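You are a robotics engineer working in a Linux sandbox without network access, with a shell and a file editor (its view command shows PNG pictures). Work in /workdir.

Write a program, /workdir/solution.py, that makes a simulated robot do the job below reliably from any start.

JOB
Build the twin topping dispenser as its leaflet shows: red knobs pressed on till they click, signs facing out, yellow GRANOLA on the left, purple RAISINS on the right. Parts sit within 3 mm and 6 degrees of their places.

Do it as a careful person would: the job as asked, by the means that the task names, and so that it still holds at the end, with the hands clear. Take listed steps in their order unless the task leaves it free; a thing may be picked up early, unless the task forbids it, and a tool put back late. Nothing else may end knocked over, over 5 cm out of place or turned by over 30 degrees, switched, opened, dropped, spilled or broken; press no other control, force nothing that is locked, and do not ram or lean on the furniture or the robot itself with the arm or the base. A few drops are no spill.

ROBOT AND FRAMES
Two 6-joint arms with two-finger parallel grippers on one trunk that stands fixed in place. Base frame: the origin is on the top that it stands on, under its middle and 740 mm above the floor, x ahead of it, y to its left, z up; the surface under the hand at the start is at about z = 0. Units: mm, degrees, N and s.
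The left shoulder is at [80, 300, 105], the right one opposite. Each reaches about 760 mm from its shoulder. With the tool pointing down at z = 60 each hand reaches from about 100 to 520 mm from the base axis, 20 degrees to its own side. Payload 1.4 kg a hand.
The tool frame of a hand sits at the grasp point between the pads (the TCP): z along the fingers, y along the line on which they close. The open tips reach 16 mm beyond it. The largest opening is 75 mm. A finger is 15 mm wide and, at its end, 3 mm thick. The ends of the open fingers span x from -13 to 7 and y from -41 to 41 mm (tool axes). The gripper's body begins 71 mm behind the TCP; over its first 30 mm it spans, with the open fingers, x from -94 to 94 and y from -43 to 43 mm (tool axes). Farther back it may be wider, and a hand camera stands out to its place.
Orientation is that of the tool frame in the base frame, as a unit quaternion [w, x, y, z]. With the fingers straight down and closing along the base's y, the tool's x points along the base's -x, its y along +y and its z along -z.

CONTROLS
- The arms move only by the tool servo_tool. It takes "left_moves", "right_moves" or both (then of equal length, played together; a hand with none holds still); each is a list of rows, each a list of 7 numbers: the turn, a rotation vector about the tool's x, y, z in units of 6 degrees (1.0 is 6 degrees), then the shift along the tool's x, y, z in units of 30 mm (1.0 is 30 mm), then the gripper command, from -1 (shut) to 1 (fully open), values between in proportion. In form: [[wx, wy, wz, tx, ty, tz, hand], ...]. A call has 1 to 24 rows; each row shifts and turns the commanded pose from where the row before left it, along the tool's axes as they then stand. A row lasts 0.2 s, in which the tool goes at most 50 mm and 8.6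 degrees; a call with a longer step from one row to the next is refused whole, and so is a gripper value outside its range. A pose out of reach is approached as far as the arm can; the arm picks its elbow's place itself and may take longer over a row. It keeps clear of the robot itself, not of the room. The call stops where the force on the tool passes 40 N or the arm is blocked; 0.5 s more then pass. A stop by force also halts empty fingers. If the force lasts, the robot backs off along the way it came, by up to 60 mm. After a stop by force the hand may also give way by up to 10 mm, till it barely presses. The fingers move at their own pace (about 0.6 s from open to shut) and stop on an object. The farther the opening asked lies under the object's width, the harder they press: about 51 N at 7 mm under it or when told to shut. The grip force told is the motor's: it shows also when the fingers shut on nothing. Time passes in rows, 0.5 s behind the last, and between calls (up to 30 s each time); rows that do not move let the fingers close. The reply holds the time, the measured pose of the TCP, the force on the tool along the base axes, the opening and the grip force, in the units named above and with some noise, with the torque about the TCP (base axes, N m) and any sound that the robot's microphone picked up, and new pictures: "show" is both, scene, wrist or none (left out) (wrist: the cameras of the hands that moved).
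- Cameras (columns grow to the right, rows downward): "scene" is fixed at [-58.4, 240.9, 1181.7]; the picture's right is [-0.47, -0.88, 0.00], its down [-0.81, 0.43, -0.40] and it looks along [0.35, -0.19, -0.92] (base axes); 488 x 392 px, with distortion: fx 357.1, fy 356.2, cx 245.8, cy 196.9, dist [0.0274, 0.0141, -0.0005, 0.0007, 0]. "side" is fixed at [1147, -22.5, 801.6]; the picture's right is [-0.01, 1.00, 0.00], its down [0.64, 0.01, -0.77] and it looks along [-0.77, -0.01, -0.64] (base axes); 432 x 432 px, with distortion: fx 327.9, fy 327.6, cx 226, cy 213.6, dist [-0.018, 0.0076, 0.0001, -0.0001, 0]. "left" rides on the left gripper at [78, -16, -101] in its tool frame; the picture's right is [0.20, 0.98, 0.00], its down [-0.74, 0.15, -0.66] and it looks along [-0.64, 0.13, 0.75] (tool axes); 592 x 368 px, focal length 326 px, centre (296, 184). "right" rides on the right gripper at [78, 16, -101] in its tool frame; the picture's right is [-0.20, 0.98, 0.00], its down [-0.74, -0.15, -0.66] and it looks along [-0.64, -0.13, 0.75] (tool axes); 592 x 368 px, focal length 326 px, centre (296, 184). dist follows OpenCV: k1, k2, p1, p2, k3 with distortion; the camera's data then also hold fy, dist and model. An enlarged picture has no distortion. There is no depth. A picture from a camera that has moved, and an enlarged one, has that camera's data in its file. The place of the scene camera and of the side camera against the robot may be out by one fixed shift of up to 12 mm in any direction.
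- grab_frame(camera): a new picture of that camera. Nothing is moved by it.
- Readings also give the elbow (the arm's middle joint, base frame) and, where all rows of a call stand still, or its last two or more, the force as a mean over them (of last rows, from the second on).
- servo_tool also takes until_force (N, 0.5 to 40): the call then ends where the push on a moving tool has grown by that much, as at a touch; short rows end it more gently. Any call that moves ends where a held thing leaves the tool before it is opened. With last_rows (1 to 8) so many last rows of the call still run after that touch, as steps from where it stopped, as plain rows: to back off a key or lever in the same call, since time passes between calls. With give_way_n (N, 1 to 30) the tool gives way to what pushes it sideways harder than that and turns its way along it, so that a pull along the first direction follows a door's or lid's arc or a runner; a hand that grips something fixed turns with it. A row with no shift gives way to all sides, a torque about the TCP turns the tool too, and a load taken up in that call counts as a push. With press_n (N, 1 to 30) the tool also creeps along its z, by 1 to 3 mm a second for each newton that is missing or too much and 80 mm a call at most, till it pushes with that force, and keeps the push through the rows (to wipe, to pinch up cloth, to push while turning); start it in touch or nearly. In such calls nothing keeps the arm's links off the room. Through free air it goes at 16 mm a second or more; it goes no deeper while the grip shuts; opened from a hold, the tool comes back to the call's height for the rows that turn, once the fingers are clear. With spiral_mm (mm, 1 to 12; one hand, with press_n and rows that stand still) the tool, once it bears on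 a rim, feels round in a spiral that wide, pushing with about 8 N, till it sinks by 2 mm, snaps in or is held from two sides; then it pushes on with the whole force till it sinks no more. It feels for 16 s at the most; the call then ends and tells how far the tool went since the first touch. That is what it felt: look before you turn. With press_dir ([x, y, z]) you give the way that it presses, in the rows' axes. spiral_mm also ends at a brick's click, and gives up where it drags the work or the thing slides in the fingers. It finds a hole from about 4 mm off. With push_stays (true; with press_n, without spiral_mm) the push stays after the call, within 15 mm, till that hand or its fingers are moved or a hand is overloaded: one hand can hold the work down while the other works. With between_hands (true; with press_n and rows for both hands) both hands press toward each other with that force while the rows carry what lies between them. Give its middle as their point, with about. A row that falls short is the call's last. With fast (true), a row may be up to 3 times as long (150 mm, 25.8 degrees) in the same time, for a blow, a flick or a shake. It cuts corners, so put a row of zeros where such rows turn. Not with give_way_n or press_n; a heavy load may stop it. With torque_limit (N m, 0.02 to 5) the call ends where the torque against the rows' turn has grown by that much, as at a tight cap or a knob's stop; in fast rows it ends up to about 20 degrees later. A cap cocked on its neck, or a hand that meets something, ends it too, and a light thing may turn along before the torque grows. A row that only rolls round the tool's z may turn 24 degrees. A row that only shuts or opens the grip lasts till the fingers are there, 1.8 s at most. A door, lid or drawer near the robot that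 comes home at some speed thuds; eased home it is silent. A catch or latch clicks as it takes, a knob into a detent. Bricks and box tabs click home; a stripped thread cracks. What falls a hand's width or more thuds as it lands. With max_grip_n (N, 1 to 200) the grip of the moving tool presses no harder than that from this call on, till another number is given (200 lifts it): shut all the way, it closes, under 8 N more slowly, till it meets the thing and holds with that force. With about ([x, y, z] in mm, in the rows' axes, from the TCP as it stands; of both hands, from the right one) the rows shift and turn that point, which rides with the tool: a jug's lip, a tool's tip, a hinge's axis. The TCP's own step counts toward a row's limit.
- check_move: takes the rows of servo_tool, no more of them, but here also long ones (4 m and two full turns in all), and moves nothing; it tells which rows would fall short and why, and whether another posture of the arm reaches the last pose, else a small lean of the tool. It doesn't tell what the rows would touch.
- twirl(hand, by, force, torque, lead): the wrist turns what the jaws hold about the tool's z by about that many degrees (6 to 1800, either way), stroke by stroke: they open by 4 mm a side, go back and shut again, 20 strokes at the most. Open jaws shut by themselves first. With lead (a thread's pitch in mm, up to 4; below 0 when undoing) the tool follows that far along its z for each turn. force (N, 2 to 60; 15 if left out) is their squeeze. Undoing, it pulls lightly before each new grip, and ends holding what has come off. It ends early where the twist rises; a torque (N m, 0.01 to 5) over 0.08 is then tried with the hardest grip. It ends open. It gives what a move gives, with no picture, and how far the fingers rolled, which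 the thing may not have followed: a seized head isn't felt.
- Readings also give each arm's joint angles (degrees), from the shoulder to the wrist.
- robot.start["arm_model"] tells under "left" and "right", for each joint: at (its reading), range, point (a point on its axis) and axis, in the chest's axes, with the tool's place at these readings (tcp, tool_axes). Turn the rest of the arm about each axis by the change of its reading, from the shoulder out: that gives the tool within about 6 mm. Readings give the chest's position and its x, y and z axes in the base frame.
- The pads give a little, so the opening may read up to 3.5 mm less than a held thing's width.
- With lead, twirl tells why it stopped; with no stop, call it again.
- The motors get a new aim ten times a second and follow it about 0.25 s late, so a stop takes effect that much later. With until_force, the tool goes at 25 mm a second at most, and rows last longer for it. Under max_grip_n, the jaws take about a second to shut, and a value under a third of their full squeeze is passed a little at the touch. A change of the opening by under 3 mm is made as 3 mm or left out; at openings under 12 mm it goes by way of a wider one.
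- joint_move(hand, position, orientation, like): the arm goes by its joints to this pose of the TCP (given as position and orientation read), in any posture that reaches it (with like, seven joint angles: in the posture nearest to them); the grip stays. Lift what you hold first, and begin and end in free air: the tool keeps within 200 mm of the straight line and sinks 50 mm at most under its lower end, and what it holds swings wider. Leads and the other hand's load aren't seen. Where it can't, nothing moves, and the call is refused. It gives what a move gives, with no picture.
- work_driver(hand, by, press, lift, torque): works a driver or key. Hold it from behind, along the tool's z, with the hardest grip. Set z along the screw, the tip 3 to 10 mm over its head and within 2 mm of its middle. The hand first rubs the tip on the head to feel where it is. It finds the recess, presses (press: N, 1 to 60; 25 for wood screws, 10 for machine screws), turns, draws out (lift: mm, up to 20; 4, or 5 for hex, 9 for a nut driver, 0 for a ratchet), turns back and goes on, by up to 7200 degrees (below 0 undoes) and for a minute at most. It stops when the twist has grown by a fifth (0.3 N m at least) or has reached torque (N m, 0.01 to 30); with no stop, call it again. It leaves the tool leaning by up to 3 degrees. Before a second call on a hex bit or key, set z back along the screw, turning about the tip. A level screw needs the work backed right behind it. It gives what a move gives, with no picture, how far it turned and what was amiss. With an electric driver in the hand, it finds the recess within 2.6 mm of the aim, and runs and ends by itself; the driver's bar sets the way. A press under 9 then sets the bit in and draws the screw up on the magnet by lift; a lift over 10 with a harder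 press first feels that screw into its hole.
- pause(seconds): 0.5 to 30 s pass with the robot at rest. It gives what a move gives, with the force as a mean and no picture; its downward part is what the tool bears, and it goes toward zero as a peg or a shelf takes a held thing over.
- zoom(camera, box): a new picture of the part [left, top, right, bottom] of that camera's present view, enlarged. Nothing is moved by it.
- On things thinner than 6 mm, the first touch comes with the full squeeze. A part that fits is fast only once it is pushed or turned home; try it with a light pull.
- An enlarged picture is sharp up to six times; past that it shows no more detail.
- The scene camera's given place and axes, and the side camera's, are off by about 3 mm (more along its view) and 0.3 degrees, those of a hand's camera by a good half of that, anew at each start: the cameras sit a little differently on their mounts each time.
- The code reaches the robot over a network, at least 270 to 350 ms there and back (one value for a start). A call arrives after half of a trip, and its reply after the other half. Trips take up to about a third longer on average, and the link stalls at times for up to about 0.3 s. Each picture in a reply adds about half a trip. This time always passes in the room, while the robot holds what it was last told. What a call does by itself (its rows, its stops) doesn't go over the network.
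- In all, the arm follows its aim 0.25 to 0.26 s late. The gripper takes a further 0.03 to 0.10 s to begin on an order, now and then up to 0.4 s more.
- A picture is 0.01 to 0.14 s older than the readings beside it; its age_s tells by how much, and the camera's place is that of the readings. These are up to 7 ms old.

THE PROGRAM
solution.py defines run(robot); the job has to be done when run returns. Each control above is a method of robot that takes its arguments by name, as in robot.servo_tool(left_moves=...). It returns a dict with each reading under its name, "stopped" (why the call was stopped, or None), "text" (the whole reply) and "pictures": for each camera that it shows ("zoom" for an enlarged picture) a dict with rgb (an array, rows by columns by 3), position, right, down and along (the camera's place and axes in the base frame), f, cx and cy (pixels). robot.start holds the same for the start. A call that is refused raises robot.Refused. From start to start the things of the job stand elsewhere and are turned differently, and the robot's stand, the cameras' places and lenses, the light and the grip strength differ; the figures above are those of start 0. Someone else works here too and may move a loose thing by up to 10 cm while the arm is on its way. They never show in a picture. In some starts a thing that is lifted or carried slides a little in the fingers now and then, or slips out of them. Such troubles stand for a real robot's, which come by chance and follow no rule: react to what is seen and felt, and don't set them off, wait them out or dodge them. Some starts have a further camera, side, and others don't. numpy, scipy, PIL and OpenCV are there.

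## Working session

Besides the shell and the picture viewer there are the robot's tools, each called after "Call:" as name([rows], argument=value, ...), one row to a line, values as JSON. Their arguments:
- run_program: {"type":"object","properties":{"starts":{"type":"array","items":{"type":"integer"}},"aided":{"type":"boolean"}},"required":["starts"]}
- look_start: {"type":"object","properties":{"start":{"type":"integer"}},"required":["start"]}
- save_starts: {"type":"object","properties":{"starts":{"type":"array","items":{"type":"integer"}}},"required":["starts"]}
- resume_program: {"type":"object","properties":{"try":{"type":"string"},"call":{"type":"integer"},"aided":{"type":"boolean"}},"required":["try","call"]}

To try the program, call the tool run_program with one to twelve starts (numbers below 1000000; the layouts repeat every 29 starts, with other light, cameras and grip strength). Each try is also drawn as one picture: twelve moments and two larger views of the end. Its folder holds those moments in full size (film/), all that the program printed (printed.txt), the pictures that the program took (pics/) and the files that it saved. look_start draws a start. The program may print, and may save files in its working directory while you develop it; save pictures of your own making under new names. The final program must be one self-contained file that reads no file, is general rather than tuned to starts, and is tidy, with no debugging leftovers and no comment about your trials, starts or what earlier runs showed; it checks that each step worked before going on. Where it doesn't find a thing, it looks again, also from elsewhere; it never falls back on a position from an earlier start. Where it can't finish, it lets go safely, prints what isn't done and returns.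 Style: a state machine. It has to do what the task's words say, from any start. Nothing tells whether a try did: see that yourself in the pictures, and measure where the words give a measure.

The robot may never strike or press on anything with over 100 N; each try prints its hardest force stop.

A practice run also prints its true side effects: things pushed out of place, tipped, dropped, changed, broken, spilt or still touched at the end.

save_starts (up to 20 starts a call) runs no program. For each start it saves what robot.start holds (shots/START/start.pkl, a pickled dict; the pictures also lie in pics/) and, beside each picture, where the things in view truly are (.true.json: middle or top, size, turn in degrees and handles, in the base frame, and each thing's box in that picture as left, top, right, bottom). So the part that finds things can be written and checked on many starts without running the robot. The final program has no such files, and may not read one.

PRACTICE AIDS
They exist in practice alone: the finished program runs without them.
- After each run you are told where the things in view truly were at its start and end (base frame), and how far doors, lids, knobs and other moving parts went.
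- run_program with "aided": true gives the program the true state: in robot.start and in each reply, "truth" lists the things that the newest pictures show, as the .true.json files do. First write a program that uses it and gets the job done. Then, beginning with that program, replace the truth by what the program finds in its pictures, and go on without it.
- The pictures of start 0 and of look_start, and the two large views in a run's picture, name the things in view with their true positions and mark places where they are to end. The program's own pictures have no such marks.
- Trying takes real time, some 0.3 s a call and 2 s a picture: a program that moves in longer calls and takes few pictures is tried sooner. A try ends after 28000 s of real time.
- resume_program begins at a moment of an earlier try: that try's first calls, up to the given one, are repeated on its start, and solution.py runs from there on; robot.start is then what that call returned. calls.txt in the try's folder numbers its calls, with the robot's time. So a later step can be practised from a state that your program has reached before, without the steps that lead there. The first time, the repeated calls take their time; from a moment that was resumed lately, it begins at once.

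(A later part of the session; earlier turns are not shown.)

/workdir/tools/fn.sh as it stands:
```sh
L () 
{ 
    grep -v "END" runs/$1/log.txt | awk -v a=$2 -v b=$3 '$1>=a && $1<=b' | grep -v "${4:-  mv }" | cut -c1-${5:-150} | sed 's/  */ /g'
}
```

```bash
cd /workdir
grep "PRINT pan" runs/041_start80/log.txt; grep "PRINT\|PHANTOM\|FORGET\|HEARD\|STOP\|CRASH\|TIMEUP\|FOLLOW\|LETTER" runs/041_start80/log.txt | grep -v "PRINT [a-z]* [01]: \[" | cut -c1-200 | head -60; ls runs/041_start80
```

```text
 252.4 c127 PRINT pan 0: [ 0.5  1.7 -0.7 -1.3 -0.8  1.6] TRUE [-2.5 -0.6  3.5] yaw 1 tilt 4
 542.4 c290 PRINT pan 1: [-0.1  0.0 -1.1  1.1 -0.2 -0.1] TRUE [-0.5 -1.2  0.5] yaw 0 tilt 0
 733.3 c424 PRINT pan 0: [ 0.4  4.0 -0.5 -2.4 -0.1  2.7] TRUE [-2.6  0.4  3.5] yaw 0 tilt 4
  52.3 c21 PRINT TURNED pan [311.2 372.7  10.8] [ 0.0 -7.6]
 125.6 c47   LETTER (np.float64(-1.0), np.float32(8.08888)) yaw -97 true -97.0
 129.7 c51   LETTER (np.float64(-1.0), np.float32(17.34551)) yaw -96 true -97.0
 780.4 c446 PRINT grasp: the fingers met something
 824.8 c467 PRINT the pan may not sit well, and no hand gets at it
1159.0 c644 HEARD heard: snap
1318.1 c733 HEARD heard: snap
calls.txt
chart36.npz
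chart459.npz
film
film.png
job100.pkl
job1000.pkl
job1005.pkl
job1020.pkl
job1025.pkl
job1029.pkl
job1033.pkl
job1035.pkl
job104.pkl
job1040.pkl
job1055.pkl
job1063.pkl
job1067.pkl
job1082.pkl
job1086.pkl
job1091.pkl
job113.pkl
job122.pkl
job127.pkl
job141.pkl
job152.pkl
job162.pkl
job174.pkl
job184.pkl
job195.pkl
job208.pkl
job219.pkl
job232.pkl
job244.pkl
job259.pkl
job267.pkl
job271.pkl
job275.pkl
job280.pkl
job285.pkl
job290.pkl
job302.pkl
job308.pkl
job311.pkl
job322.pkl
job324.pkl
job328.pkl
job342.pkl
job347.pkl
job349.pkl
job353.pkl
job356.pkl
job359.pkl
job36.pkl
job372.pkl
job38.pkl
job380.pkl
job384.pkl
job390.pkl
job393.pkl
job398.pkl
job40.pkl
job42.pkl
job424.pkl
job434.pkl
job44.pkl
job459.pkl
job467.pkl
job47.pkl
job480.pkl
job486.pkl
job489.pkl
job493.pkl
job495.pkl
job499.pkl
job51.pkl
job513.pkl
job519.pkl
job522.pkl
job527.pkl
job529.pkl
job533.pkl
job545.pkl
job551.pkl
job555.pkl
job561.pkl
job564.pkl
job569.pkl
job581.pkl
job594.pkl
job604.pkl
job610.pkl
job614.pkl
job620.pkl
job622.pkl
job632.pkl
job65.pkl
job653.pkl
job666.pkl
job677.pkl
job693.pkl
job699.pkl
job702.pkl
job707.pkl
job711.pkl
job721.pkl
job741.pkl
job757.pkl
job764.pkl
job767.pkl
job77.pkl
job779.pkl
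job781.pkl
job786.pkl
job799.pkl
job812.pkl
job828.pkl
job834.pkl
job838.pkl
job844.pkl
job846.pkl
job851.pkl
job865.pkl
job880.pkl
job89.pkl
job895.pkl
job902.pkl
job905.pkl
job910.pkl
job917.pkl
job922.pkl
job936.pkl
job949.pkl
job96.pkl
job961.pkl
job967.pkl
job971.pkl
job977.pkl
job987.pkl
job993.pkl
job_end.pkl
log.txt
look001.pkl
look002.pkl
look003.pkl
look004.pkl
look005.pkl
look006.pkl
look007.pkl
look008.pkl
look009.pkl
look010.pkl
look011.pkl
look012.pkl
look013.pkl
look014.pkl
look015.pkl
look016.pkl
look017.pkl
look018.pkl
look019.pkl
look020.pkl
look021.pkl
look022.pkl
look023.pkl
look024.pkl
look025.pkl
look026.pkl
look027.pkl
look028.pkl
look029.pkl
look030.pkl
look031.pkl
look032.pkl
look033.pkl
look034.pkl
look035.pkl
look036.pkl
look037.pkl
look038.pkl
look039.pkl
look040.pkl
look041.pkl
look042.pkl
look043.pkl
look044.pkl
look045.pkl
look046.pkl
look047.pkl
look048.pkl
look049.pkl
look050.pkl
look051.pkl
look052.pkl
look053.pkl
look054.pkl
look055.pkl
look056.pkl
look057.pkl
look058.pkl
look059.pkl
look060.pkl
look061.pkl
look062.pkl
look063.pkl
look064.pkl
look065.pkl
look066.pkl
look067.pkl
look068.pkl
look069.pkl
look070.pkl
look071.pkl
look072.pkl
look073.pkl
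look074.pkl
look075.pkl
look076.pkl
look077.pkl
look078.pkl
look079.pkl
look080.pkl
look081.pkl
look082.pkl
look083.pkl
look084.pkl
look085.pkl
look086.pkl
look087.pkl
look088.pkl
look089.pkl
look090.pkl
look091.pkl
look092.pkl
look093.pkl
look094.pkl
look095.pkl
look096.pkl
look097.pkl
look098.pkl
look099.pkl
look100.pkl
look101.pkl
look102.pkl
look103.pkl
look104.pkl
look105.pkl
look106.pkl
look107.pkl
look108.pkl
look109.pkl
look110.pkl
look111.pkl
look112.pkl
look113.pkl
look114.pkl
look115.pkl
look116.pkl
look117.pkl
look118.pkl
look119.pkl
look120.pkl
look121.pkl
look122.pkl
look123.pkl
look124.pkl
look125.pkl
look126.pkl
look127.pkl
look128.pkl
look129.pkl
look130.pkl
look131.pkl
look132.pkl
look133.pkl
look134.pkl
look135.pkl
look136.pkl
look137.pkl
look138.pkl
look139.pkl
look140.pkl
look141.pkl
look142.pkl
look143.pkl
look144.pkl
look145.pkl
look146.pkl
look147.pkl
look148.pkl
look149.pkl
look150.pkl
look151.pkl
look152.pkl
look153.pkl
look154.pkl
look155.pkl
look156.pkl
look157.pkl
look158.pkl
look159.pkl
look160.pkl
look161.pkl
look162.pkl
look163.pkl
look164.pkl
look165.pkl
look166.pkl
look167.pkl
look168.pkl
look169.pkl
look170.pkl
look171.pkl
look172.pkl
look173.pkl
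look174.pkl
look175.pkl
look176.pkl
look177.pkl
look178.pkl
look179.pkl
look180.pkl
look181.pkl
look182.pkl
look183.pkl
look184.pkl
look185.pkl
look186.pkl
look187.pkl
look188.pkl
look189.pkl
look190.pkl
look191.pkl
look192.pkl
look193.pkl
look194.pkl
look195.pkl
look196.pkl
look197.pkl
look198.pkl
look199.pkl
look200.pkl
look201.pkl
look202.pkl
look203.pkl
look204.pkl
look205.pkl
look206.pkl
look207.pkl
look208.pkl
look209.pkl
look210.pkl
look211.pkl
look212.pkl
look213.pkl
look214.pkl
look215.pkl
look216.pkl
look217.pkl
look218.pkl
look219.pkl
look220.pkl
look221.pkl
look222.pkl
look223.pkl
look224.pkl
look225.pkl
look226.pkl
look227.pkl
look228.pkl
look229.pkl
look230.pkl
look231.pkl
look232.pkl
look233.pkl
look234.pkl
look235.pkl
look236.pkl
look237.pkl
look238.pkl
look239.pkl
look240.pkl
look241.pkl
look242.pkl
look243.pkl
look244.pkl
look245.pkl
moves.pkl
pano.pkl
pics
printed.txt
solution.py
```

```bash
cd /workdir; wc -l src/*; cat src/j_job.py
```

```text
   125 src/a_base.py
   178 src/b_shape.py
   134 src/c_models.py
   374 src/d_vision.py
   228 src/e_arm.py
   220 src/f_rig.py
   161 src/g_kinds.py
   523 src/h_plan.py
   342 src/i_sight.py
   748 src/j_job.py
  3033 total


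# ---------------------------------------------------------------- the job

ASIDE = np.array([135.0, 12, 35, 10, 0, 0])
HOME = np.array([60.0, -15, 68, 55, 0, 0])
CRAMPED, PATIENCE, MISHAPS = 14.0, 160, 16
LETTERED, BLOCKED, BUTTED = 2.2, 7.0, 2.8
WALLWARD = 2.5 * Y
SWAY = 7 * turns(Z, 8)[:, :2, 0]
PROBES = ((0, 0), (0, 0), (1.1, 0.6), (-1.1, -0.6), (-1.1, 1.1), (1.1, -1.1), (2, 0), (-2, 0), (0, 2), (0, -2))


def outward(arm, q):
    return q * (SIDE[arm.name], 1, 1, 1, 1, 1)


class Job:
    """The state machine: each state does one step, checks it and gives the state that comes next."""

    def __init__(self, robot):
        self.rig = Rig(robot)
        self.bench = Bench(self.rig)
        self.sight = Sight(self.bench)
        self.arms = list(self.rig.arms.values())
        self.state, self.move, self.station, self.hold = self.wake, None, None, None
        self.calibrated, self.stage, self.probes, self.most, self.idle, self.mishaps, self.fumbles = False, 0, 0, 0, 0, 0, 0
        self.blind_spots, self.reviews, self.misreads = [], 0, 0
        self.presses, self.tugs, self.weight, self.snaps = 0, 0, 0, np.inf

    def step(self):
        placed = sum(t.station is not None for t in self.bench.things) if self.state == self.choose else 0
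        if placed > self.most:
            self.most, self.idle, self.mishaps = placed, 0, 0
            self.bench.taboo, self.bench.daring = [], 0
        self.idle += 1
        if self.idle > PATIENCE or self.mishaps > MISHAPS:
            self.state = self.give_up
        if self.snapped and self.state != self.recover:
            self.state = self.leave_knob
        try:
            self.state = self.state()
        except Exception as setback:
            self.note(setback)
            self.state = self.recover

    def note(self, setback):
        print(f"{self.state.__name__}: {setback}")
        self.trouble, self.mishaps, self.fumbles = setback, self.mishaps + 1, self.fumbles + 1
        reaching = (self.approach, self.grasp, self.carry, self.set_down, self.line_up, self.insert, self.press, self.withdraw,
                    self.shove)
        if self.state in reaching and (self.mishaps > 2 or not isinstance(setback, Lost)):
            self.bench.taboo.append((self.move.arm, self.move.arm.goal))

    @property
    def carrier(self):
        return next((arm for arm in self.arms if arm.load is not None), None)

    @property
    def snapped(self):
        return bool(self.carrier) and self.carrier.load.kind.name == "knob" and (self.rig.snaps > self.snaps or self.tugs > 1)

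    # -------- ways of moving

    def other(self, arm):
        return self.rig.arms[OTHER[arm.name]]

    def make_way(self, arm, postures):
        """Send the other arm home if it stands where this one has to go."""
        other = self.other(arm)
        balls = arm.balls(np.array(postures), WIDEST).reshape(-1, 4)
        for retreat in (HOME, ASIDE):
            if ball_gaps(balls, other.balls(other.q, other.gap)).min() < 55:
                self.travel(other, outward(other, retreat))

    def set_opening(self, arm, opening):
        """Have the fingers go to an opening with the next move, leaving a tight spot first."""
        before, room = arm.opening, ROOMY
        for arm.opening in np.linspace(before, opening, 5)[1:]:
            room = min(room, self.bench.room(arm, arm.goal[None])[0])
        if opening != before and room < 8:
            arm.opening = before
            self.travel(arm, lifted(arm.goal, VIA_POSTURES[1], 1))
        arm.opening = float(opening)

    def route(self, arm, goal):
        try:
            return self.bench.route(arm, goal)
        except Setback:
            other = self.other(arm)
            self.rig.move({other: self.bench.route(other, outward(other, HOME))})
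            return self.bench.route(arm, goal)

    def travel(self, arm, goal):
        self.rig.move({arm: self.route(arm, goal)})

    def posture(self, arm, tool):
        q = arm.solve(tool)
        if leeway(q) < 0:
            raise Setback(f"the {arm.name} arm doesn't reach")
        return q

    def arrive(self, arm, tool, check):
        """Travel to a pose, stopping a hand's width short of it to check that nothing has moved."""
        path = np.vstack([arm.goal, paced(arm, [arm.goal, *self.route(arm, self.posture(arm, tool))], 10)])
        left = np.linalg.norm(arm.frames(path)[:, 6, :3, 3] - tool[:3, 3], axis=1)
        stop = max(np.flatnonzero(left > 110), default=0)
        if stop:
            self.rig.move({arm: path[1:stop + 1]})
            self.rig.settle(arm, 3, 1)
        before = {t: t.pose for t in self.bench.things if t is not arm.load}
        check()
        if any(apart(pose, t.pose)[0] > 8 or apart(pose, t.pose)[1] > 10 for t, pose in before.items()):
            return False
        self.rig.move({arm: path[stop + 1:]}, 18)
        return True

    def watch(self, arm, postures, points):
        """Let the other arm look at the points from across this arm's own line of sight."""
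        other = self.other(arm)
        own_line = unit((arm.frames(postures[-1])[6] @ arm.camera.local)[:3, 3] - points.mean(0))
        q = self.bench.vantage(other, points, 220, 720,
                               lambda lines: -2 * (lines @ own_line) ** 2 - 1.5 * np.abs(lines[:, 2] - 0.35), postures)[1]
        if norm(q - other.goal) > 0.1:
            self.travel(other, q)
        self.make_way(arm, postures)

    def face(self, points, near, far, liking):
        """Bring the camera of whichever free arm does it best before the points. Gives that arm."""
        options = [(*self.bench.vantage(arm, points, near, far, liking), arm) for arm in self.arms if arm.load is None]
        cost, q, arm = min(options, key=lambda option: option[0])
        if np.isfinite(cost):
            self.set_opening(arm, WIDEST)
            self.travel(arm, q)
        return arm

    # -------- finding the parts

    def wake(self):
        self.rig.move({arm: [lifted(arm.q, VIA_POSTURES[0], 1), outward(arm, HOME), outward(arm, ASIDE)] for arm in self.arms})
        return self.survey

    def survey(self):
        """With the arms out of the way, find the things that are new or no longer where they were."""
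        for arm in self.arms:
            goal = outward(arm, ASIDE if arm.load is None else HOME)
            if norm(arm.goal - goal) > 1:
                self.travel(arm, goal)
        points = table_points(40)
        view = self.sight.overview = self.rig.panorama("scene", np.vstack([points, points[points[:, 0] > 500] + 260 * Z]), 0.8)
        if self.bench.things:
            fit = self.sight.follow_stand(self.sight.fit([view]))
            fit.undo()
            for thing in fit.things[:]:
                least = 0.3 if thing.kind.holds or thing.kind.name == "stand" else PRESENT
                if thing.parent is None and fit.lacks(thing, 12, least * thing.kind.clarity):
                    self.sight.forget(thing)
        self.sight.find(view)
        self.sight.fit([view]).accept()
        self.sight.chart()
        hidden = points[~view.shows(points + 15 * Z) & (ball_gaps(np.c_[points, np.full(len(points), 25)], FURNITURE) > 0)]
        near = hidden[np.argsort(np.linalg.norm(hidden - (250, 0, 0), axis=1))]
        self.blind_spots = [t.middle * (1, 1, 0) for t in self.bench.lost] + list(near[:len(near) // 2]) + list(table_points(230))
        if self.carrier and not self.carrier.load.carried:
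            self.carrier.load = None
        if not self.calibrated:
            return self.calibrate
        if self.carrier:
            return self.carry if self.carrier.load in self.bench.things and self.fumbles < 3 else self.lay_aside
        return self.choose

    def search(self):
        """Look for what is missing from close by: where it was, where the scene camera is blind, and then all over."""
        if not self.blind_spots:
            self.sight.phantoms = []
            raise Setback(f"no {' and no '.join(self.sight.missing())} is to be seen")
        spot = self.blind_spots.pop(0)
        arm = self.face(spot + 45 * COMPASS + 15 * Z, 260, 480, lambda lines: 2 * lines[:, 2])
        view = self.rig.view(arm.name)
        self.sight.accept(self.sight.fit([view]))
        self.sight.find(view)
        self.sight.chart()
        spots = np.reshape(self.blind_spots, (-1, 3))
        seen = [k for k in unhidden(view, spots + 15 * Z, self.sight.hiders()) if norm(spots[k] - spot) < 130]
        self.blind_spots = list(np.delete(spots, seen, 0))
        return self.choose

    def confirm(self):
        """Look from close by at a thing that so far was only seen from afar."""
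        thing = next(t for t in self.bench.things if not t.proven)
        if thing.station is not None:
            return self.examine(thing, np.zeros(3))
        arm = self.face(apply(thing.pose, thing.shape.skin), 150 + thing.shape.radius, 320 + 2 * thing.shape.radius,
                        lambda lines: -2 * np.abs(lines[:, 2] - 0.7))
        if thing.fell:
            self.sight.reconsider(self.rig.view(arm.name), thing)
        self.sight.look(thing, arm)
        if not self.sight.convinces(thing):
            raise Lost(thing)
        thing.proven = True
        return self.choose

    def read_signs(self):
        """Tell the lettered face of each sign from the plain one, before the dispenser stands in the way."""
        sign = next(t for t in self.bench.things if t.unread)
        face = apply(sign.pose, np.array([(x, y, z) for x in (-18, 0, 18) for y in (-3, 3) for z in (16, 30)], float))
        arm = self.face(face, 130, 360, lambda lines: 8 * np.minimum(np.abs(lines @ sign.pose[:3, 1]), 0.65))
        self.sight.look(sign, arm)
        side, streaks = self.sight.lettering(arm.name, sign)
        if streaks is None:
            self.misreads += 1
            if self.misreads < 4:
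                return self.choose
            print(f"the {sign.kind.name} sign can't be read; it is taken to face as it was left, or else toward the robot")
            side, streaks = -1 if sign.handled else -np.sign(sign.pose[:3, 1] @ (X - Z)), np.inf
        if (streaks > LETTERED) == (side > 0):
            sign.pose = sign.pose @ HALF_TURN
        sign.unread, self.misreads = False, 0
        return self.choose

    def calibrate(self):
        """Each arm learns where its hand truly is by looking at the things from postures that differ widely."""
        for arm in self.arms:
            near = sorted(self.bench.things, key=lambda t: norm(t.middle - arm.shoulder[:3, 3] - 250 * X))[:8]
            point, done = np.mean([t.middle for t in near], axis=0), []
            postures, eyes = self.bench.viewpoints(arm, point, 300, 600)
            postures = postures[(eyes[:, 2] > 230) & (np.abs(postures[:, 0]) < 100)][:400]
            postures = postures[(self.bench.room(arm, postures) > 35) & (arm.balls(postures, WIDEST)[:, :-LINK_COUNT, 2].min(1) > 150)]
            for _ in range(8):
                spread = [np.linalg.norm(postures - q, axis=1) for q in done] or [-np.linalg.norm(postures - lifted(postures, VIA_POSTURES[0], 1) * (1, 1, 1, 1, 0, 0), axis=1)]
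                best = np.argmax(np.min(spread, axis=0))
                self.travel(arm, postures[best])
                view = self.rig.view(arm.name)
                fit = self.sight.fit([view])
                if sum(fit.support[t] * fit.seen[t] for t in fit.things) > 0.3 * sum(fit.seen.values()) + 20:
                    self.sight.accept(fit)
                    done.append(postures[best])
                    for thing in [t for t in fit.things if fit.seen[t] > 15]:
                        self.sight.audit([view], thing)
                    self.sight.find(view)
                else:
                    fit.undo()
                postures = np.delete(postures, best, 0)
                if len(done) == 4:
                    break
            self.travel(arm, outward(arm, HOME))
        for camera in self.rig.fixed:
            view = self.rig.view(camera, self.sight.middles() + 60 * Z)
            self.sight.fit([view]).accept()
        self.sight.chart()
        self.calibrated = True
        return self.choose

    # -------- bringing a part

    def open_seats(self):
        """The kinds and stations of the first step that isn't done."""
        for step in STEPS:
            seats = [(name, k) for k, name in enumerate(step) if not any(t.station == k for t in self.bench.all(name))]
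            if seats:
                return seats
        return []

    def choose(self):
        self.bench.busy, self.fumbles = np.zeros((0, 3)), 0
        for thing in self.bench.things if self.bench.all("stand") else []:
            if thing.station is not None and thing.kind.name in ("pan", *BASES) and not self.sits(thing):
                return self.plan_shove(thing) if thing.kind.name == "pan" else self.examine(thing, np.zeros(3))
        seats = self.open_seats()
        if not seats and "stand" not in self.sight.missing():
            return self.review
        needed = {"stand", *(name for name, _ in seats)} if not self.blind_spots else {*STOCK} - {"leaflet", "rack"}
        if needed & {*self.sight.missing()}:
            return self.search
        if not all(t.proven for t in self.bench.things):
            return self.confirm
        if any(t.unread for t in self.bench.things):
            return self.read_signs
        rescue = seats == [("hopper", 0), ("hopper", 1)] and plan_rescue(self.bench)
        if rescue:
            self.move, self.station = rescue, None
            return self.approach if self.permitted(taking=True) else self.choose
        moves = {(thing, station): plan_move(self.bench, thing, station)
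                 for name, station in seats for thing in self.bench.all(name) if thing.station is None}

        def total(pair, foresee=False):
            """The cost of this move and of the one that is then left, for which the first part may be in the way."""
            later = [(t, s) for t, s in moves if t is not pair[0] and s != pair[1]]
            with self.bench.supposing(*pair):
                costs = [(plan_move(self.bench, *other) if foresee else moves[other]).cost for other in later]
            return min(moves[pair].cost, 999) + 0.99 * min(costs + [99]) - 0.5 * pair[0].relays * (len(moves) > 1)

        totals = {}
        for pair in sorted(moves, key=total):
            if total(pair) < min(totals.values(), default=np.inf) - 2:
                totals[pair] = total(pair, foresee=True)
        thing, self.station = min(totals, key=totals.get)
        self.move = moves[thing, self.station]
        return self.begin(lambda: plan_move(self.bench, thing, self.station), self.approach, self.choose)

    def begin(self, plan, onward, again):
< truncated lines 313-450 >
        return self.choose

    def lose(self, arm):
        thing, arm.load = arm.load, None
        thing.ride_on(None, thing.pose)
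        self.sight.forget(thing)

    def lay_aside(self):
        """Put down a part that can't be put in as it is held, and find it anew."""
        arm = self.carrier
        tool = plan_drop(self.bench, arm)
        try:
            self.travel(arm, self.posture(arm, moved(tool, STAND_OFF * Z)))
            self.rig.line(arm, tool)
        except Setback:
            if apart(arm.hand.pose, tool)[0] > 90:
                raise
            arm.goal, arm.jolted, tool = arm.q, False, arm.hand.pose
        self.lose(arm)
        self.rig.grip(arm, spare(arm.gap))
        self.rig.line(arm, moved(tool, STAND_OFF * backward(tool)))
        return self.survey

    # -------- putting it in

    def miss(self, offset):
        """How far the leading end of the carried part is off an offset of its way, as a share of its play."""
        thing = self.move.thing
        place = thing.kind.twin(self.place(offset), thing.pose)
        error = apply(thing.pose, thing.kind.lead) - apply(place, thing.kind.lead)
        error = np.abs(error @ self.bench.stand.pose[:3, :3]).max(0)
        return max((error / thing.kind.play).max(), apart(thing.pose, place)[1] / 3)

    def shortfall(self, offset):
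        return (self.move.thing.pose - self.place(offset))[:3, 3] @ self.move.target.out

    def line_up(self):
        """Go to the next point of the way and correct by sight, most closely at the last one before the seat."""
        arm, thing, way = self.move.arm, self.move.thing, self.move.way
        last, offset = self.stage == len(way) - 3, way[self.stage]
        if last:
            offset = offset + self.aside()
        for within in (0.55, 0.65, 0.75, 0.85, 1.0, 1.1, 1.2, 1.5, 1.8) if last else (3, 3, 3, 4, 4):
            self.rig.line(arm, self.tool_at(offset))
            if arm.stray() > BLOCKED and self.stage:
                return self.withdraw
            self.rig.settle(arm, within * min(thing.kind.play), 2)
            self.check_load(afar=True)
            self.check_base()
            if self.miss(offset) < within:
                self.stage += not last
                return self.insert if last else self.line_up
        raise Setback(f"the {thing.kind.name} doesn't come into line")

    def check_base(self, nudged=False):
        """Make sure that the part on which the carried one is to sit is still in its own seat."""
        base = self.bench.base_of(self.move.thing.kind, self.station)
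        if base and base.kind.name in BASES and (nudged or not base.proven):
            base.pose = base.kind.twin(self.bench.seat(base.kind, base.station), base.pose)
            self.sight.unsettle(base)
            self.sight.look(base, self.move.arm, afar=True)
            base.proven = True
            if not nudged and not self.sits(base):
                raise Setback(f"the {base.kind.name} seems out of its seat")

    def aside(self):
        """After a miss, the part is tried a little off the line that the pictures give."""
        u, v = PROBES[self.probes]
        name = self.move.thing.kind.name
        return u * (0.8 if name in SIGNS else 1) * X + v * (Z if name == "knob" else 0.5 * Y if name in SIGNS else Y)

    def insert(self):
        """Go just inside the base part, and on if nothing holds the part back. A sign slides down the hopper's wall."""
        arm, name, way = self.move.arm, self.move.thing.kind.name, self.move.way
        inside = way[-2] + self.aside()
        if name in SIGNS:
            inside = inside + WALLWARD * min(1 + self.probes, 2)
            self.rig.line(arm, self.tool_at(inside + way[-3] - way[-2]), 6)
        self.rig.line(arm, self.tool_at(inside), 6)
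        self.rig.settle(arm, 1.2, 1)
        if name in SIGNS:
            self.check_base(nudged=True)
        elif self.shortfall(inside) > 1.8:
            self.check_load(afar=True)
        if self.shortfall(inside) > BUTTED or name == "knob" and arm.lag() > BUTTED:
            return self.withdraw
        self.rig.line(arm, self.tool_at(way[-1]), 6)
        self.rig.settle(arm, 1.2, 3 if name in ("pan", "knob") else int(name not in SIGNS))
        if name == "knob":
            return self.withdraw if arm.lag() > 1.3 * BUTTED else self.brace
        return self.release

    def brace(self):
        """Hold the stand down with the free hand, if that gets there."""
        arm, other = self.move.arm, self.other(self.move.arm)
        self.set_opening(other, 0)
        self.hold, self.weight = None, 0
        for tool, tip, force in itertools.islice(plan_brace(self.bench, arm, arm.goal, self.station), 6):
            q = other.solve(tool)
            if not self.rig.allows(other, np.array([q, q - force * other.bend(q, tip)[:, 2]]), 0):
                continue
            try:
                route = self.bench.route(other, self.posture(other, moved(tool, STAND_OFF * Z)))
            except Setback:
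                continue
            self.rig.move({other: route})
            self.rig.settle(other, 2, 1)
            self.sight.look(self.bench.stand, other)
            self.rig.line(other, moved(tool, -2 * Z))
            self.hold = Push(other, tip)
            for share in (0.3, 0.7, 1):
                self.weight = share * force if self.rig.bear(self.hold, -share * force * Z) else self.weight
            break
        return self.press

    def press(self):
        """Push the knob harder and harder, swaying the push, till it snaps. The push slants down, which keeps the
        housing in its seat, and more so if nothing holds the stand; it is flattened where the robot won't go so low."""
        arm, knob, axes = self.move.arm, self.move.thing, self.bench.stand.pose[:3, :3]
        push, start = Push(arm, apply(knob.pose, (6 + 5 * (self.presses % 3)) * Z)), self.shortfall(np.zeros(3))
        thrusts = [unit(axes @ (THRUST * (1, 1, slant))) for slant in (1.5, 1.2, 1, 0.85)[2 * (self.weight > 10):]]
        sways = [*SWAY / (1 + self.presses % 3) @ [axes[:, 0], cross(axes[:, 0], thrusts[0])], np.zeros(3)]
        with contextlib.suppress(Setback):
            for force in np.arange(6, 43, 2.8):
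                if not any(self.rig.bear(push, force * thrust, sways if force > 18 else ()) for thrust in thrusts) \
                        or self.snapped or norm(arm.force) > min(26 + 3 * self.presses, 34) or self.shortfall(np.zeros(3)) < start - 16:
                    break
        self.rig.relax(push)
        if self.hold:
            self.rig.relax(self.hold)
            self.rig.line(self.hold.arm, moved(self.hold.arm.frames(self.hold.rest)[6], STAND_OFF * Z))
        self.sight.unsettle(self.bench.stand)
        self.presses += 1
        return self.leave_knob if self.snapped else self.try_knob

    def try_knob(self):
        """A snap may go unheard: a knob that stands a light pull twice, with a new press between, is fast.
        One that comes off is lined up anew."""
        arm, way = self.move.arm, self.move.way
        self.check_load(afar=True)
        self.rig.line(arm, self.tool_at(way[self.stage]), slack=40)
        if arm.lag() > BLOCKED:
            self.tugs += 1
            self.rig.line(arm, self.tool_at(way[-1]))
            return self.leave_knob if self.snapped else self.brace
        self.tugs = 0
        if self.presses % 3 == 0:
            raise Setback("the knob doesn't snap")
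        return self.carry

    def leave_knob(self):
        """A knob that has snapped is never taken again, for its wheel would come with it."""
        with contextlib.suppress(Setback):
            self.sight.look(self.move.thing, self.move.arm, afar=True)
            self.rig.line(self.move.arm, self.tool_at(np.zeros(3)))
        self.presses = self.tugs = 0
        self.let_go(self.bench.stand, self.place(np.zeros(3)))
        return self.choose

    def withdraw(self):
        """Take the part back, to try it a little aside."""
        arm, way = self.move.arm, self.move.way
        if self.shortfall(way[self.stage]) > 2 and self.stage:
            self.stage -= 1
        arm.trim = 0.5 * arm.trim
        self.rig.line(arm, self.tool_at(way[self.stage]))
        if self.move.thing.kind.name in SIGNS:
            self.check_base(nudged=True)
        self.probes += 1
        if self.probes == len(PROBES):
            raise Setback(f"the {self.move.thing.kind.name} doesn't go in")
        return self.line_up

    def release(self):
        thing, stand = self.move.thing, self.bench.stand
        place = moved(self.bench.seat(thing.kind, self.station), stand.pose[:3, :3] @ np.minimum(self.move.way[-1], 0))
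        self.let_go(stand, thing.kind.twin(place, thing.pose))
        return self.inspect

    def sits(self, thing):
        """Whether a part is seen in its seat. One that has passed a close look is given the benefit of a poorer one."""
        seat = self.bench.seat(thing.kind, thing.station)
        way, angle = apart(thing.kind.twin(thing.pose, seat), seat)
        most = 3.6 if thing.passed and thing.kind.name != "pan" else 2.6
        return thing.stuck or (way < 7 and angle < 9 if thing.kind.name in SIGNS else way < most and angle < 4.5)

    def inspect(self):
        """Look whether the part sits; if that isn't plain, look again from another side."""
        arm, thing = self.move.arm, self.move.thing
        thing.proven = False
        if self.sight.look(thing, arm, afar=True).evidence(thing) < 12 or not self.sits(thing):
            return self.examine(thing, unit(arm.camera.pose[:3, 3] - thing.middle))
        return self.judge(thing)

    def examine(self, thing, own_line):
        arm = self.face(apply(thing.pose, thing.shape.skin), 180, 450,
                        lambda lines: -2 * (lines @ own_line) ** 2 - 1.5 * np.abs(lines[:, 2] - 0.35))
        self.sight.unsettle(thing)
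        self.sight.look(thing, arm, afar=True)
        return self.judge(thing)

    def judge(self, thing):
        """A part that doesn't sit is taken up again, but a pan that lies in its rails is pushed home."""
        seat = self.bench.seat(thing.kind, thing.station)
        error = twist(inv(seat) @ thing.kind.twin(thing.pose, seat))
        thing.proven, thing.passed = True, self.sits(thing)
        if not thing.passed and (thing.kind.name != "pan" or np.abs(error[[0, 1, 2, 3, 5]]).max() > 2.5):
            thing.station = None
        return self.choose

    def shortness(self, pan):
        return -(inv(self.bench.seat(pan.kind, pan.station)) @ pan.pose)[1, 3]

    def plan_shove(self, pan):
        def plan():
            return plan_push(self.bench, pan, pan.station, self.shortness(pan))

        self.move, self.station = plan(), pan.station
        return self.begin(plan, self.shove, self.choose)

    def shove(self):
        arm, pan, way = self.move.arm, self.move.thing, self.move.way
        tools = self.way_tools(self.move.hold)
        self.make_way(arm, [self.posture(arm, tools[1])])
        self.set_opening(arm, NARROWEST)
        if not self.arrive(arm, tools[0], lambda: self.sight.look(pan, arm)):
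            return self.choose
        self.rig.settle(arm, 1.5, 2)
        self.sight.look(pan, arm)
        for offset in (way[1], way[-1] + 3 * Y):
            self.rig.line(arm, self.place(offset) @ self.move.hold, 6)
            self.rig.settle(arm, 1.5, 3)
        pan.pose = self.place(np.zeros(3))
        self.sight.unsettle(pan)
        for offset in (way[1], way[0]):
            self.rig.line(arm, self.place(offset) @ self.move.hold)
        return self.inspect

    # -------- setbacks and the end

    def back_off(self, arm):
        """Stop pressing on whatever holds the arm back, and come away from it: back along the trail, or else upward."""
        if arm.load is None and arm.gap > arm.opening + 1:
            arm.opening = float(spare(arm.gap))
        trail, tool = np.array([*arm.trail, arm.q]), arm.frames(arm.q)[6]
        places = arm.reading_at(trail)[:, :3, 3]
        nearest = np.argmin(np.linalg.norm(places[:-1] - places[-1], axis=1)) if arm.trail else 0
        back = trail[nearest::-1]
        way = np.cumsum(np.linalg.norm(np.diff(places[nearest::-1], axis=0, prepend=places[-1:]), axis=1))
        free = self.bench.room(arm, back) > 6
        ways = [back[:np.argmax(np.r_[(way > least) & free | (way > 55 + least), True]) + 1] for least in (15, 45)] \
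            + [arm.solve(moved(tool, 40 * out)[None]) for out in (Z, backward(tool))] + [[lifted(arm.q, VIA_POSTURES[1], 0.3)]]
        for way in [w for w in ways if np.isfinite(w).all()]:
            arm.goal, arm.trim = arm.q, np.zeros(6)
            try:
                self.rig.grip(arm, arm.opening)
                self.rig.move({arm: way}, CREEP, slack=25)
                break
            except Setback as setback:
                print(f"back_off: {setback}")
        arm.jolted = False

    def recover(self):
        arm, carrier = self.move.arm if self.move else None, self.carrier
        if carrier and carrier.gap < 1:
            self.lose(carrier)
        elif self.snapped or carrier and self.tugs:
            return self.leave_knob
        elif isinstance(self.trouble, Lost):
            self.sight.forget(self.trouble.thing)
        for each in self.arms:
            each.trim = np.zeros(6)
            if each.jolted or each is arm and self.bench.room(each, each.q[None])[0] < 6:
                self.back_off(each)
        return self.survey

    def review(self):
        """Look over the parts that could have been nudged since they were put in."""
        self.reviews += 1
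        for (names, near), station in itertools.product(((("hopper", "cover"), 300), (("pan",), 220)), range(2)):
            parts = [t for t in self.bench.things if t.station == station and t.kind.name in names]
            front = -self.bench.stand.pose[:3, 1]
            arm = self.face(np.vstack([apply(t.pose, t.shape.skin[:12]) for t in parts]), near, near + 320,
                            lambda lines: 2 * lines @ unit(front + 0.5 * Z))
            for thing in parts:
                self.sight.look(thing, arm, afar=True)
                if not self.sits(thing) and self.reviews < 3:
                    self.move, self.station = None, station
                    return self.examine(thing, unit(arm.camera.pose[:3, 3] - thing.middle))
        return self.finish

    def give_up(self):
        seats = self.open_seats()
        print(f"not done: {', '.join(name for name, _ in seats)} and the steps that follow" if seats else "not checked to the end")
        for step in [self.lay_aside] * bool(self.carrier) + [self.finish]:
            try:
                step()
            except Exception as setback:
                self.note(setback)

    def finish(self):
        for arm in self.arms:
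            self.travel(arm, outward(arm, HOME))


def run(robot):
    job = Job(robot)
    while job.state:
        job.step()
```

```bash
cd /workdir; sed -n 310,452p src/j_job.py
```

```text
            self.bench.daring += 4
            return again
        if not np.isfinite(self.move.cost) and thing.parent is self.bench.stand:
            print(f"the {thing.kind.name} may not sit well, and no hand gets at it")
            thing.station, thing.stuck = self.station, True
            return again
        if not np.isfinite(self.move.cost):
            thing.proven, thing.fell = False, True
            raise Setback(f"no hand can bring the {thing.kind.name} to its place")
        return onward if self.permitted(onward == self.approach) else again

    def permitted(self, taking):
        move = self.move
        source = [moved(move.thing.pose, offset) @ move.hold for offset in LIFT[0, [0, -1]]]
        return self.allowed(self.way_tools(move.hold)) and (not taking or self.allowed(source))

    def way_tools(self, hold):
        return [self.place(offset) @ hold for offset in self.move.way]

    def allowed(self, tools):
        """Ask the robot about poses of the hand, and about some around the last; what it refuses is shunned."""
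        arm, margin = self.move.arm, max(6 - len(self.bench.taboo) // 2, 0)
        postures = arm.solve(np.array([*tools, *(moved(tools[-1], margin * step) for step in (X, Y, -X, -Y, -Z))]))
        reached = postures[leeway(postures) > -9]
        self.make_way(arm, reached)
        if len(self.bench.taboo) > 16 or self.rig.allows(arm, reached, spare(self.move.width)):
            return True
        self.bench.taboo.append((arm, postures[len(tools) - 1]))
        if len(self.bench.taboo) % 4 == 0:
            self.travel(arm, outward(arm, HOME))
        return False

    def approach(self):
        arm, thing = self.move.arm, self.move.thing
        tool = thing.pose @ self.move.hold
        self.make_way(arm, [self.posture(arm, tool)])
        self.set_opening(arm, spare(self.move.width))
        if not self.arrive(arm, moved(tool, STAND_OFF * backward(tool)), lambda: self.sight.look(thing, arm)):
            return self.choose
        self.rig.settle(arm, 2, 1)
        self.sight.look(thing, arm)
        way, angle = apart(tool, thing.pose @ self.move.hold)
        return self.grasp if way < 10 and angle < 10 else self.choose

    def grasp(self):
        arm, thing, hold = self.move.arm, self.move.thing, self.move.hold
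        tool, thing.handled = thing.pose @ hold, True
        self.rig.line(arm, moved(tool, 16 * backward(tool)))
        self.rig.line(arm, tool)
        self.rig.settle(arm, 1.0, 1)
        if arm.lag() > 5:
            raise Setback("the fingers met something")
        self.rig.settle(arm, 1.0, 1)
        self.rig.grip(arm, 0)
        miss = twist(shift(-PAD) @ inv(arm.hand.pose) @ thing.pose @ hold @ shift(PAD)) * (0, 1, 0, 1, 0, 1)
        gap = arm.gap
        if gap < 0.5 or not -4 < gap + 1.5 - self.move.width < 6.5:
            self.rig.grip(arm, spare(max(gap, self.move.width)))
            raise Setback(f"the fingers shut to {gap} mm")
        self.move.width = max(self.move.width, gap + 1.5)
        arm.load, lift = thing, LIFT[0, 0] if thing.parent is None else self.bench.stand.pose[:3, :3] @ thing.kind.ways[0, -3]
        thing.station, thing.stuck, thing.passed = None, False, False
        thing.ride_on(arm.hand, arm.hand.pose @ shift(PAD) @ untwist(miss) @ shift(-PAD) @ inv(hold))
        self.sight.unsettle(thing)
        self.rig.line(arm, moved(tool, lift))
        return self.carry

    def check_load(self, afar=False):
        arm = self.carrier
        if abs(arm.gap + 1.5 - self.move.width) > 7:
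            raise Lost(arm.load)
        before = arm.load.local
        self.sight.look(arm.load, arm, afar)
        if apart(before, arm.load.local)[1] > 60:
            raise Setback(f"the {arm.load.kind.name} is held the other way round")

    def place(self, offset):
        """Where the carried part is to be at an offset of its way."""
        site = self.move.target
        if site.station is None:
            return moved(site.pose @ self.move.twin, offset)
        return moved(self.bench.seat(site.thing.kind, site.station) @ self.move.twin, self.bench.stand.pose[:3, :3] @ offset)

    def tool_at(self, offset):
        return self.place(offset) @ inv(self.move.thing.local)

    def carry(self):
        arm, thing = self.carrier, self.carrier.load
        self.check_load()
        base = self.bench.base_of(thing.kind, self.station) if thing.kind.base in BASES else None
        if (thing.kind.name, self.station) not in self.open_seats() or base and not self.sits(base):
            self.station = None
        move = plan_move(self.bench, thing, self.station, arm, self.move.width, self.move.cost + 3)
        if not np.isfinite(move.cost):
            return self.lay_aside
        self.move = move
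        if not self.allowed(self.way_tools(inv(thing.local))):
            return self.carry
        self.stage, self.probes, self.tugs, self.snaps = 0, 0, 0, self.rig.snaps
        postures, seated = [self.posture(arm, self.tool_at(offset)) for offset in self.move.way[:-2]], self.move.target.station is not None
        if seated:
            self.watch(arm, postures, apply(self.place(self.move.way[-3]), thing.shape.skin))
        else:
            self.make_way(arm, postures)
        way, angle = apart(thing.pose, self.place(self.move.way[-3]))
        if seated and way < 15 and angle < 15:
            self.stage = len(self.move.way) - 3
        elif not self.arrive(arm, self.tool_at(self.move.way[0]), self.check_load):
            return self.carry
        return self.line_up if seated else self.set_down

    def let_go(self, parent, pose):
        arm, thing, out = self.move.arm, self.move.thing, self.move.target.out
        arm.load, thing.station, self.snaps = None, self.move.target.station, np.inf
        thing.ride_on(parent, pose)
        self.sight.unsettle(thing)
        self.rig.grip(arm, spare(self.move.width, True))
        tool = arm.frames(arm.goal)[6]
        self.rig.line(arm, moved(tool, STAND_OFF * backward(tool, out)))

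    def set_down(self):
        arm, thing = self.move.arm, self.move.thing
        self.rig.settle(arm, 1.5, 2)
        self.check_load()
        self.rig.line(arm, self.tool_at(np.zeros(3)))
        self.rig.settle(arm, 1.0, 1)
        pose = self.place(np.zeros(3))
        thing.relays, thing.tumbled = thing.relays + 1, thing.tumbled and pose[2, 2] < 0.9
        self.let_go(None, moved(pose, (thing.pose - pose)[:3, 3] * (1, 1, 0)))
        self.sight.look(thing, arm)
        return self.choose

    def lose(self, arm):
        thing, arm.load = arm.load, None
        thing.ride_on(None, thing.pose)
        self.sight.forget(thing)

    def lay_aside(self):
        """Put down a part that can't be put in as it is held, and find it anew."""
        arm = self.carrier
        tool = plan_drop(self.bench, arm)
        try:
            self.travel(arm, self.posture(arm, moved(tool, STAND_OFF * Z)))
```

```bash
cd /workdir; . tools/fn.sh; L 041_start80 200 260 | cut -c1-220 | tail -40; echo ......; L 041_start80 700 830 | cut -c1-220 | tail -90
```

```text
 206.8 c89 == carry pan right st 0 cost 2.7 w 28 [-120.0 -25.0 40.0] [0.0 1.5 0.7] cpu 33
 206.8 c90 look17 ri 0.1s d [ 0.7 0.2 -0.0 -0.2 0.8 1.0] *113/0.52 
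 217.1 c95 look18 ri 0.1s d [-0.1 -0.1 0.1 -0.0 0.1 -0.0] *113/0.48 hop 59/0.31
 220.8 c96 == line_up pan right st 0 cost 2.5 w 28 [-120.0 -25.0 40.0] [0.0 1.5 0.7] cpu 34
 221.8 c100 look19 ri+si+le 0.3s d [-0.8 -0.3 0.1 -0.1 0.2 -0.4] *336/0.48 sta 275/0.47
 221.8 c100 miss [-120.0 -25.0 40.0] 0.45 [-0.5 -0.2 0.4 -0.6 0.4 -0.9] Terr [ 0.8 -2.1 0.4] tilt 2/0 yaw 0/0
 221.8 c100 == line_up pan right st 0 cost 2.5 w 28 [-120.0 -25.0 40.0] [0.0 1.5 0.7] cpu 34
 228.1 c104 look20 ri+le+si 0.4s d [-0.1 -0.0 -0.0 0.0 -0.1 -0.1] *220/0.44 sta 915/0.43 hop 149/0.35
 228.1 c104 miss [ 0.0 -8.0 40.0] 0.45 [-0.4 -0.1 -0.2 -0.7 -1.1 -0.2] Terr [ 0.7 -2.4 -0.2] tilt 2/0 yaw -0/0
 228.1 c104 == line_up pan right st 0 cost 2.5 w 28 [-120.0 -25.0 40.0] [0.0 1.5 0.7] cpu 35
 232.1 c108 CHANGE [ 0.1 -1.0 -1.3 1.3 -1.4 -0.3]
 232.1 c108 look21 ri+le+si 0.3s d [-0.2 0.1 0.3 -0.4 -0.2 -0.5] *319/0.38 sta 884/0.45
 232.1 c108 miss [ 0.0 -8.0 10.0] 1.01 [ 0.3 -1.0 -1.7 0.6 -1.5 -0.8] Terr [-0.3 -0.8 1.5] tilt 2/0 yaw 1/0
 237.0 c113 look22 ri+le+si 0.3s d [ 0.1 -0.1 -0.2 0.1 0.0 -0.0] *279/0.46 sta 897/0.46
 237.0 c113 miss [ 0.0 -8.0 10.0] 0.49 [ 0.2 -0.2 -0.3 0.8 -0.1 0.2] Terr [-0.9 -0.2 1.4] tilt 2/0 yaw 2/0
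 237.0 c113 == insert pan right st 0 cost 2.5 w 28 [-120.0 -25.0 40.0] [0.0 1.5 0.7] cpu 36
 241.7 c118 look23 ri+si+le 0.3s d [ 0.6 -0.2 0.1 -0.1 0.1 0.5] *281/0.45 sta 933/0.47
 248.8 c122 == release pan right st 0 cost 2.5 w 28 [-120.0 -25.0 40.0] [0.0 1.5 0.7] cpu 37
 252.4 c124 == inspect pan right st 0 cost 2.5 w 28 [-120.0 -25.0 40.0] [0.0 1.5 0.7] cpu 37
 252.4 c127 look24 ri+le+si 0.5s d [ 0.5 1.7 -0.7 -1.3 -0.8 1.6] *281/0.52 sta 1004/0.48 hop 109/0.35
 252.4 c127 proof pan 281/0.52
 252.4 c127 PRINT pan 0: [ 0.5 1.7 -0.7 -1.3 -0.8 1.6] TRUE [-2.5 -0.6 3.5] yaw 1 tilt 4
 252.4 c127 == choose cpu 37
......
 707.4 c402 look93 ri 0.2s d [ 0.0 0.0 0.0 0.0 0.0 -0.0] *5/0.74 
 707.4 c404 look94 ri+sc+si 0.5s d [-0.0 -0.0 0.1 -0.0 -0.0 0.0] *121/0.53 sta 716/0.47
 714.6 c408 CHANGE [-0.8 2.5 1.3 -0.6 -0.3 0.1]
 714.6 c408 look95 ri 0.3s d [-0.0 0.1 0.0 0.0 0.0 0.1] *77/0.34 sta 185/0.51
 714.6 c410 look96 ri+sc+si 0.6s d [-0.0 0.1 0.1 -0.0 0.0 0.1] *193/0.46 sta 901/0.47
 727.4 c417 == inspect pan right st 0 cost 2.7 w 0 [ 0.0 -6.9 20.0] [0.0 0.0 0.0] cpu 131
 727.4 c420 CHANGE [ 0.7 3.9 2.6 -3.1 1.1 2.7]
 727.4 c420 look97 ri+sc+si 0.6s d [-0.6 0.6 -0.5 -1.3 -0.5 1.2] *188/0.45 sta 930/0.47
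 727.4 c420 proof pan 183/0.51
 733.3 c424 look98 le+sc+si 0.6s d [ 0.2 -0.5 -2.7 2.1 -1.0 -1.2] *197/0.51 sta 947/0.53 hop 211/0.33
 733.3 c424 PRINT pan 0: [ 0.4 4.0 -0.5 -2.4 -0.1 2.7] TRUE [-2.6 0.4 3.5] yaw 0 tilt 4
 733.3 c424 == choose cpu 133
 749.6 c428 == approach pan right st 0 relay cost 25.0 w 2 [ 0.0 0.0 20.0] [0.0 0.0 0.0] cpu 140
 749.6 c429 look99 ri 0.3s d [-0.1 0.3 -0.1 0.2 -0.0 0.4] *75/0.45 sta 198/0.51
 757.5 c432 look100 ri 0.2s d [ 0.0 -0.0 0.0 0.0 -0.0 -0.0] *0/0.00 sta 153/0.59
 757.5 c434 CHANGE [ -1.8 2.7 -0.7 -1.1 -10.4 4.3]
 757.5 c434 look101 ri+sc+si 0.4s d [-0.0 0.0 0.0 -0.1 0.0 0.0] *5/0.60 sta 581/0.56
 757.5 c434 == choose cpu 141
 757.5 c436 == approach pan right st 0 relay cost 24.3 w 2 [ 0.0 0.0 20.0] [0.0 0.0 0.0] cpu 149
 757.5 c437 look102 ri 0.2s d [-0.0 0.0 0.1 -0.0 -0.1 -0.0] *3/0.50 sta 153/0.60
 757.5 c439 look103 ri+sc+si 0.4s d [-0.0 0.1 0.1 -0.0 -0.1 -0.0] *9/0.73 sta 499/0.53
 773.3 c441 CHANGE [ 3.6 -5.4 -0.4 4.0 1.4 0.2]
 773.3 c441 look104 ri 0.2s d [-0.0 -0.0 -0.1 0.0 -0.1 -0.1] *8/0.26 sta 155/0.56
 773.3 c443 CHANGE [-2.3 1.5 -1.0 0.8 -3.7 -3.3]
 773.3 c443 look105 ri+sc+si 0.4s d [ 0.0 0.4 -0.5 0.1 -0.0 -0.0] *23/0.44 sta 482/0.52
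 773.3 c443 == grasp pan right st 0 relay cost 24.3 w 2 [ 0.0 0.0 20.0] [0.0 0.0 0.0] cpu 151
 780.4 c446 PRINT grasp: the fingers met something
 780.4 c446 == recover pan right st 0 relay cost 24.3 w 2 [ 0.0 0.0 20.0] [0.0 0.0 0.0] cpu 151
 780.4 c446 == survey cpu 151
 797.7 c459 == choose cpu 152
 797.7 c461 == approach pan right st 0 relay cost 31.0 w 2 [ 0.0 0.0 20.0] [0.0 0.0 0.0] cpu 160
 824.8 c465 look106 ri 0.1s d [-0.0 -0.0 -0.0 0.0 -0.0 0.0] *0/0.00 
 824.8 c467 CHANGE [14.4 0.2 3.0 -1.8 1.9 9.2]
 824.8 c467 look107 ri+si+sc 0.4s d [ 0.1 0.0 -0.1 0.2 -0.3 -0.4] *142/0.26 sta 670/0.45
 824.8 c467 == choose cpu 161
 824.8 c467 == choose cpu 162
 824.8 c467 == choose cpu 163
 824.8 c467 == choose cpu 164
 824.8 c467 PRINT the pan may not sit well, and no hand gets at it
 824.8 c467 == choose cpu 166
```

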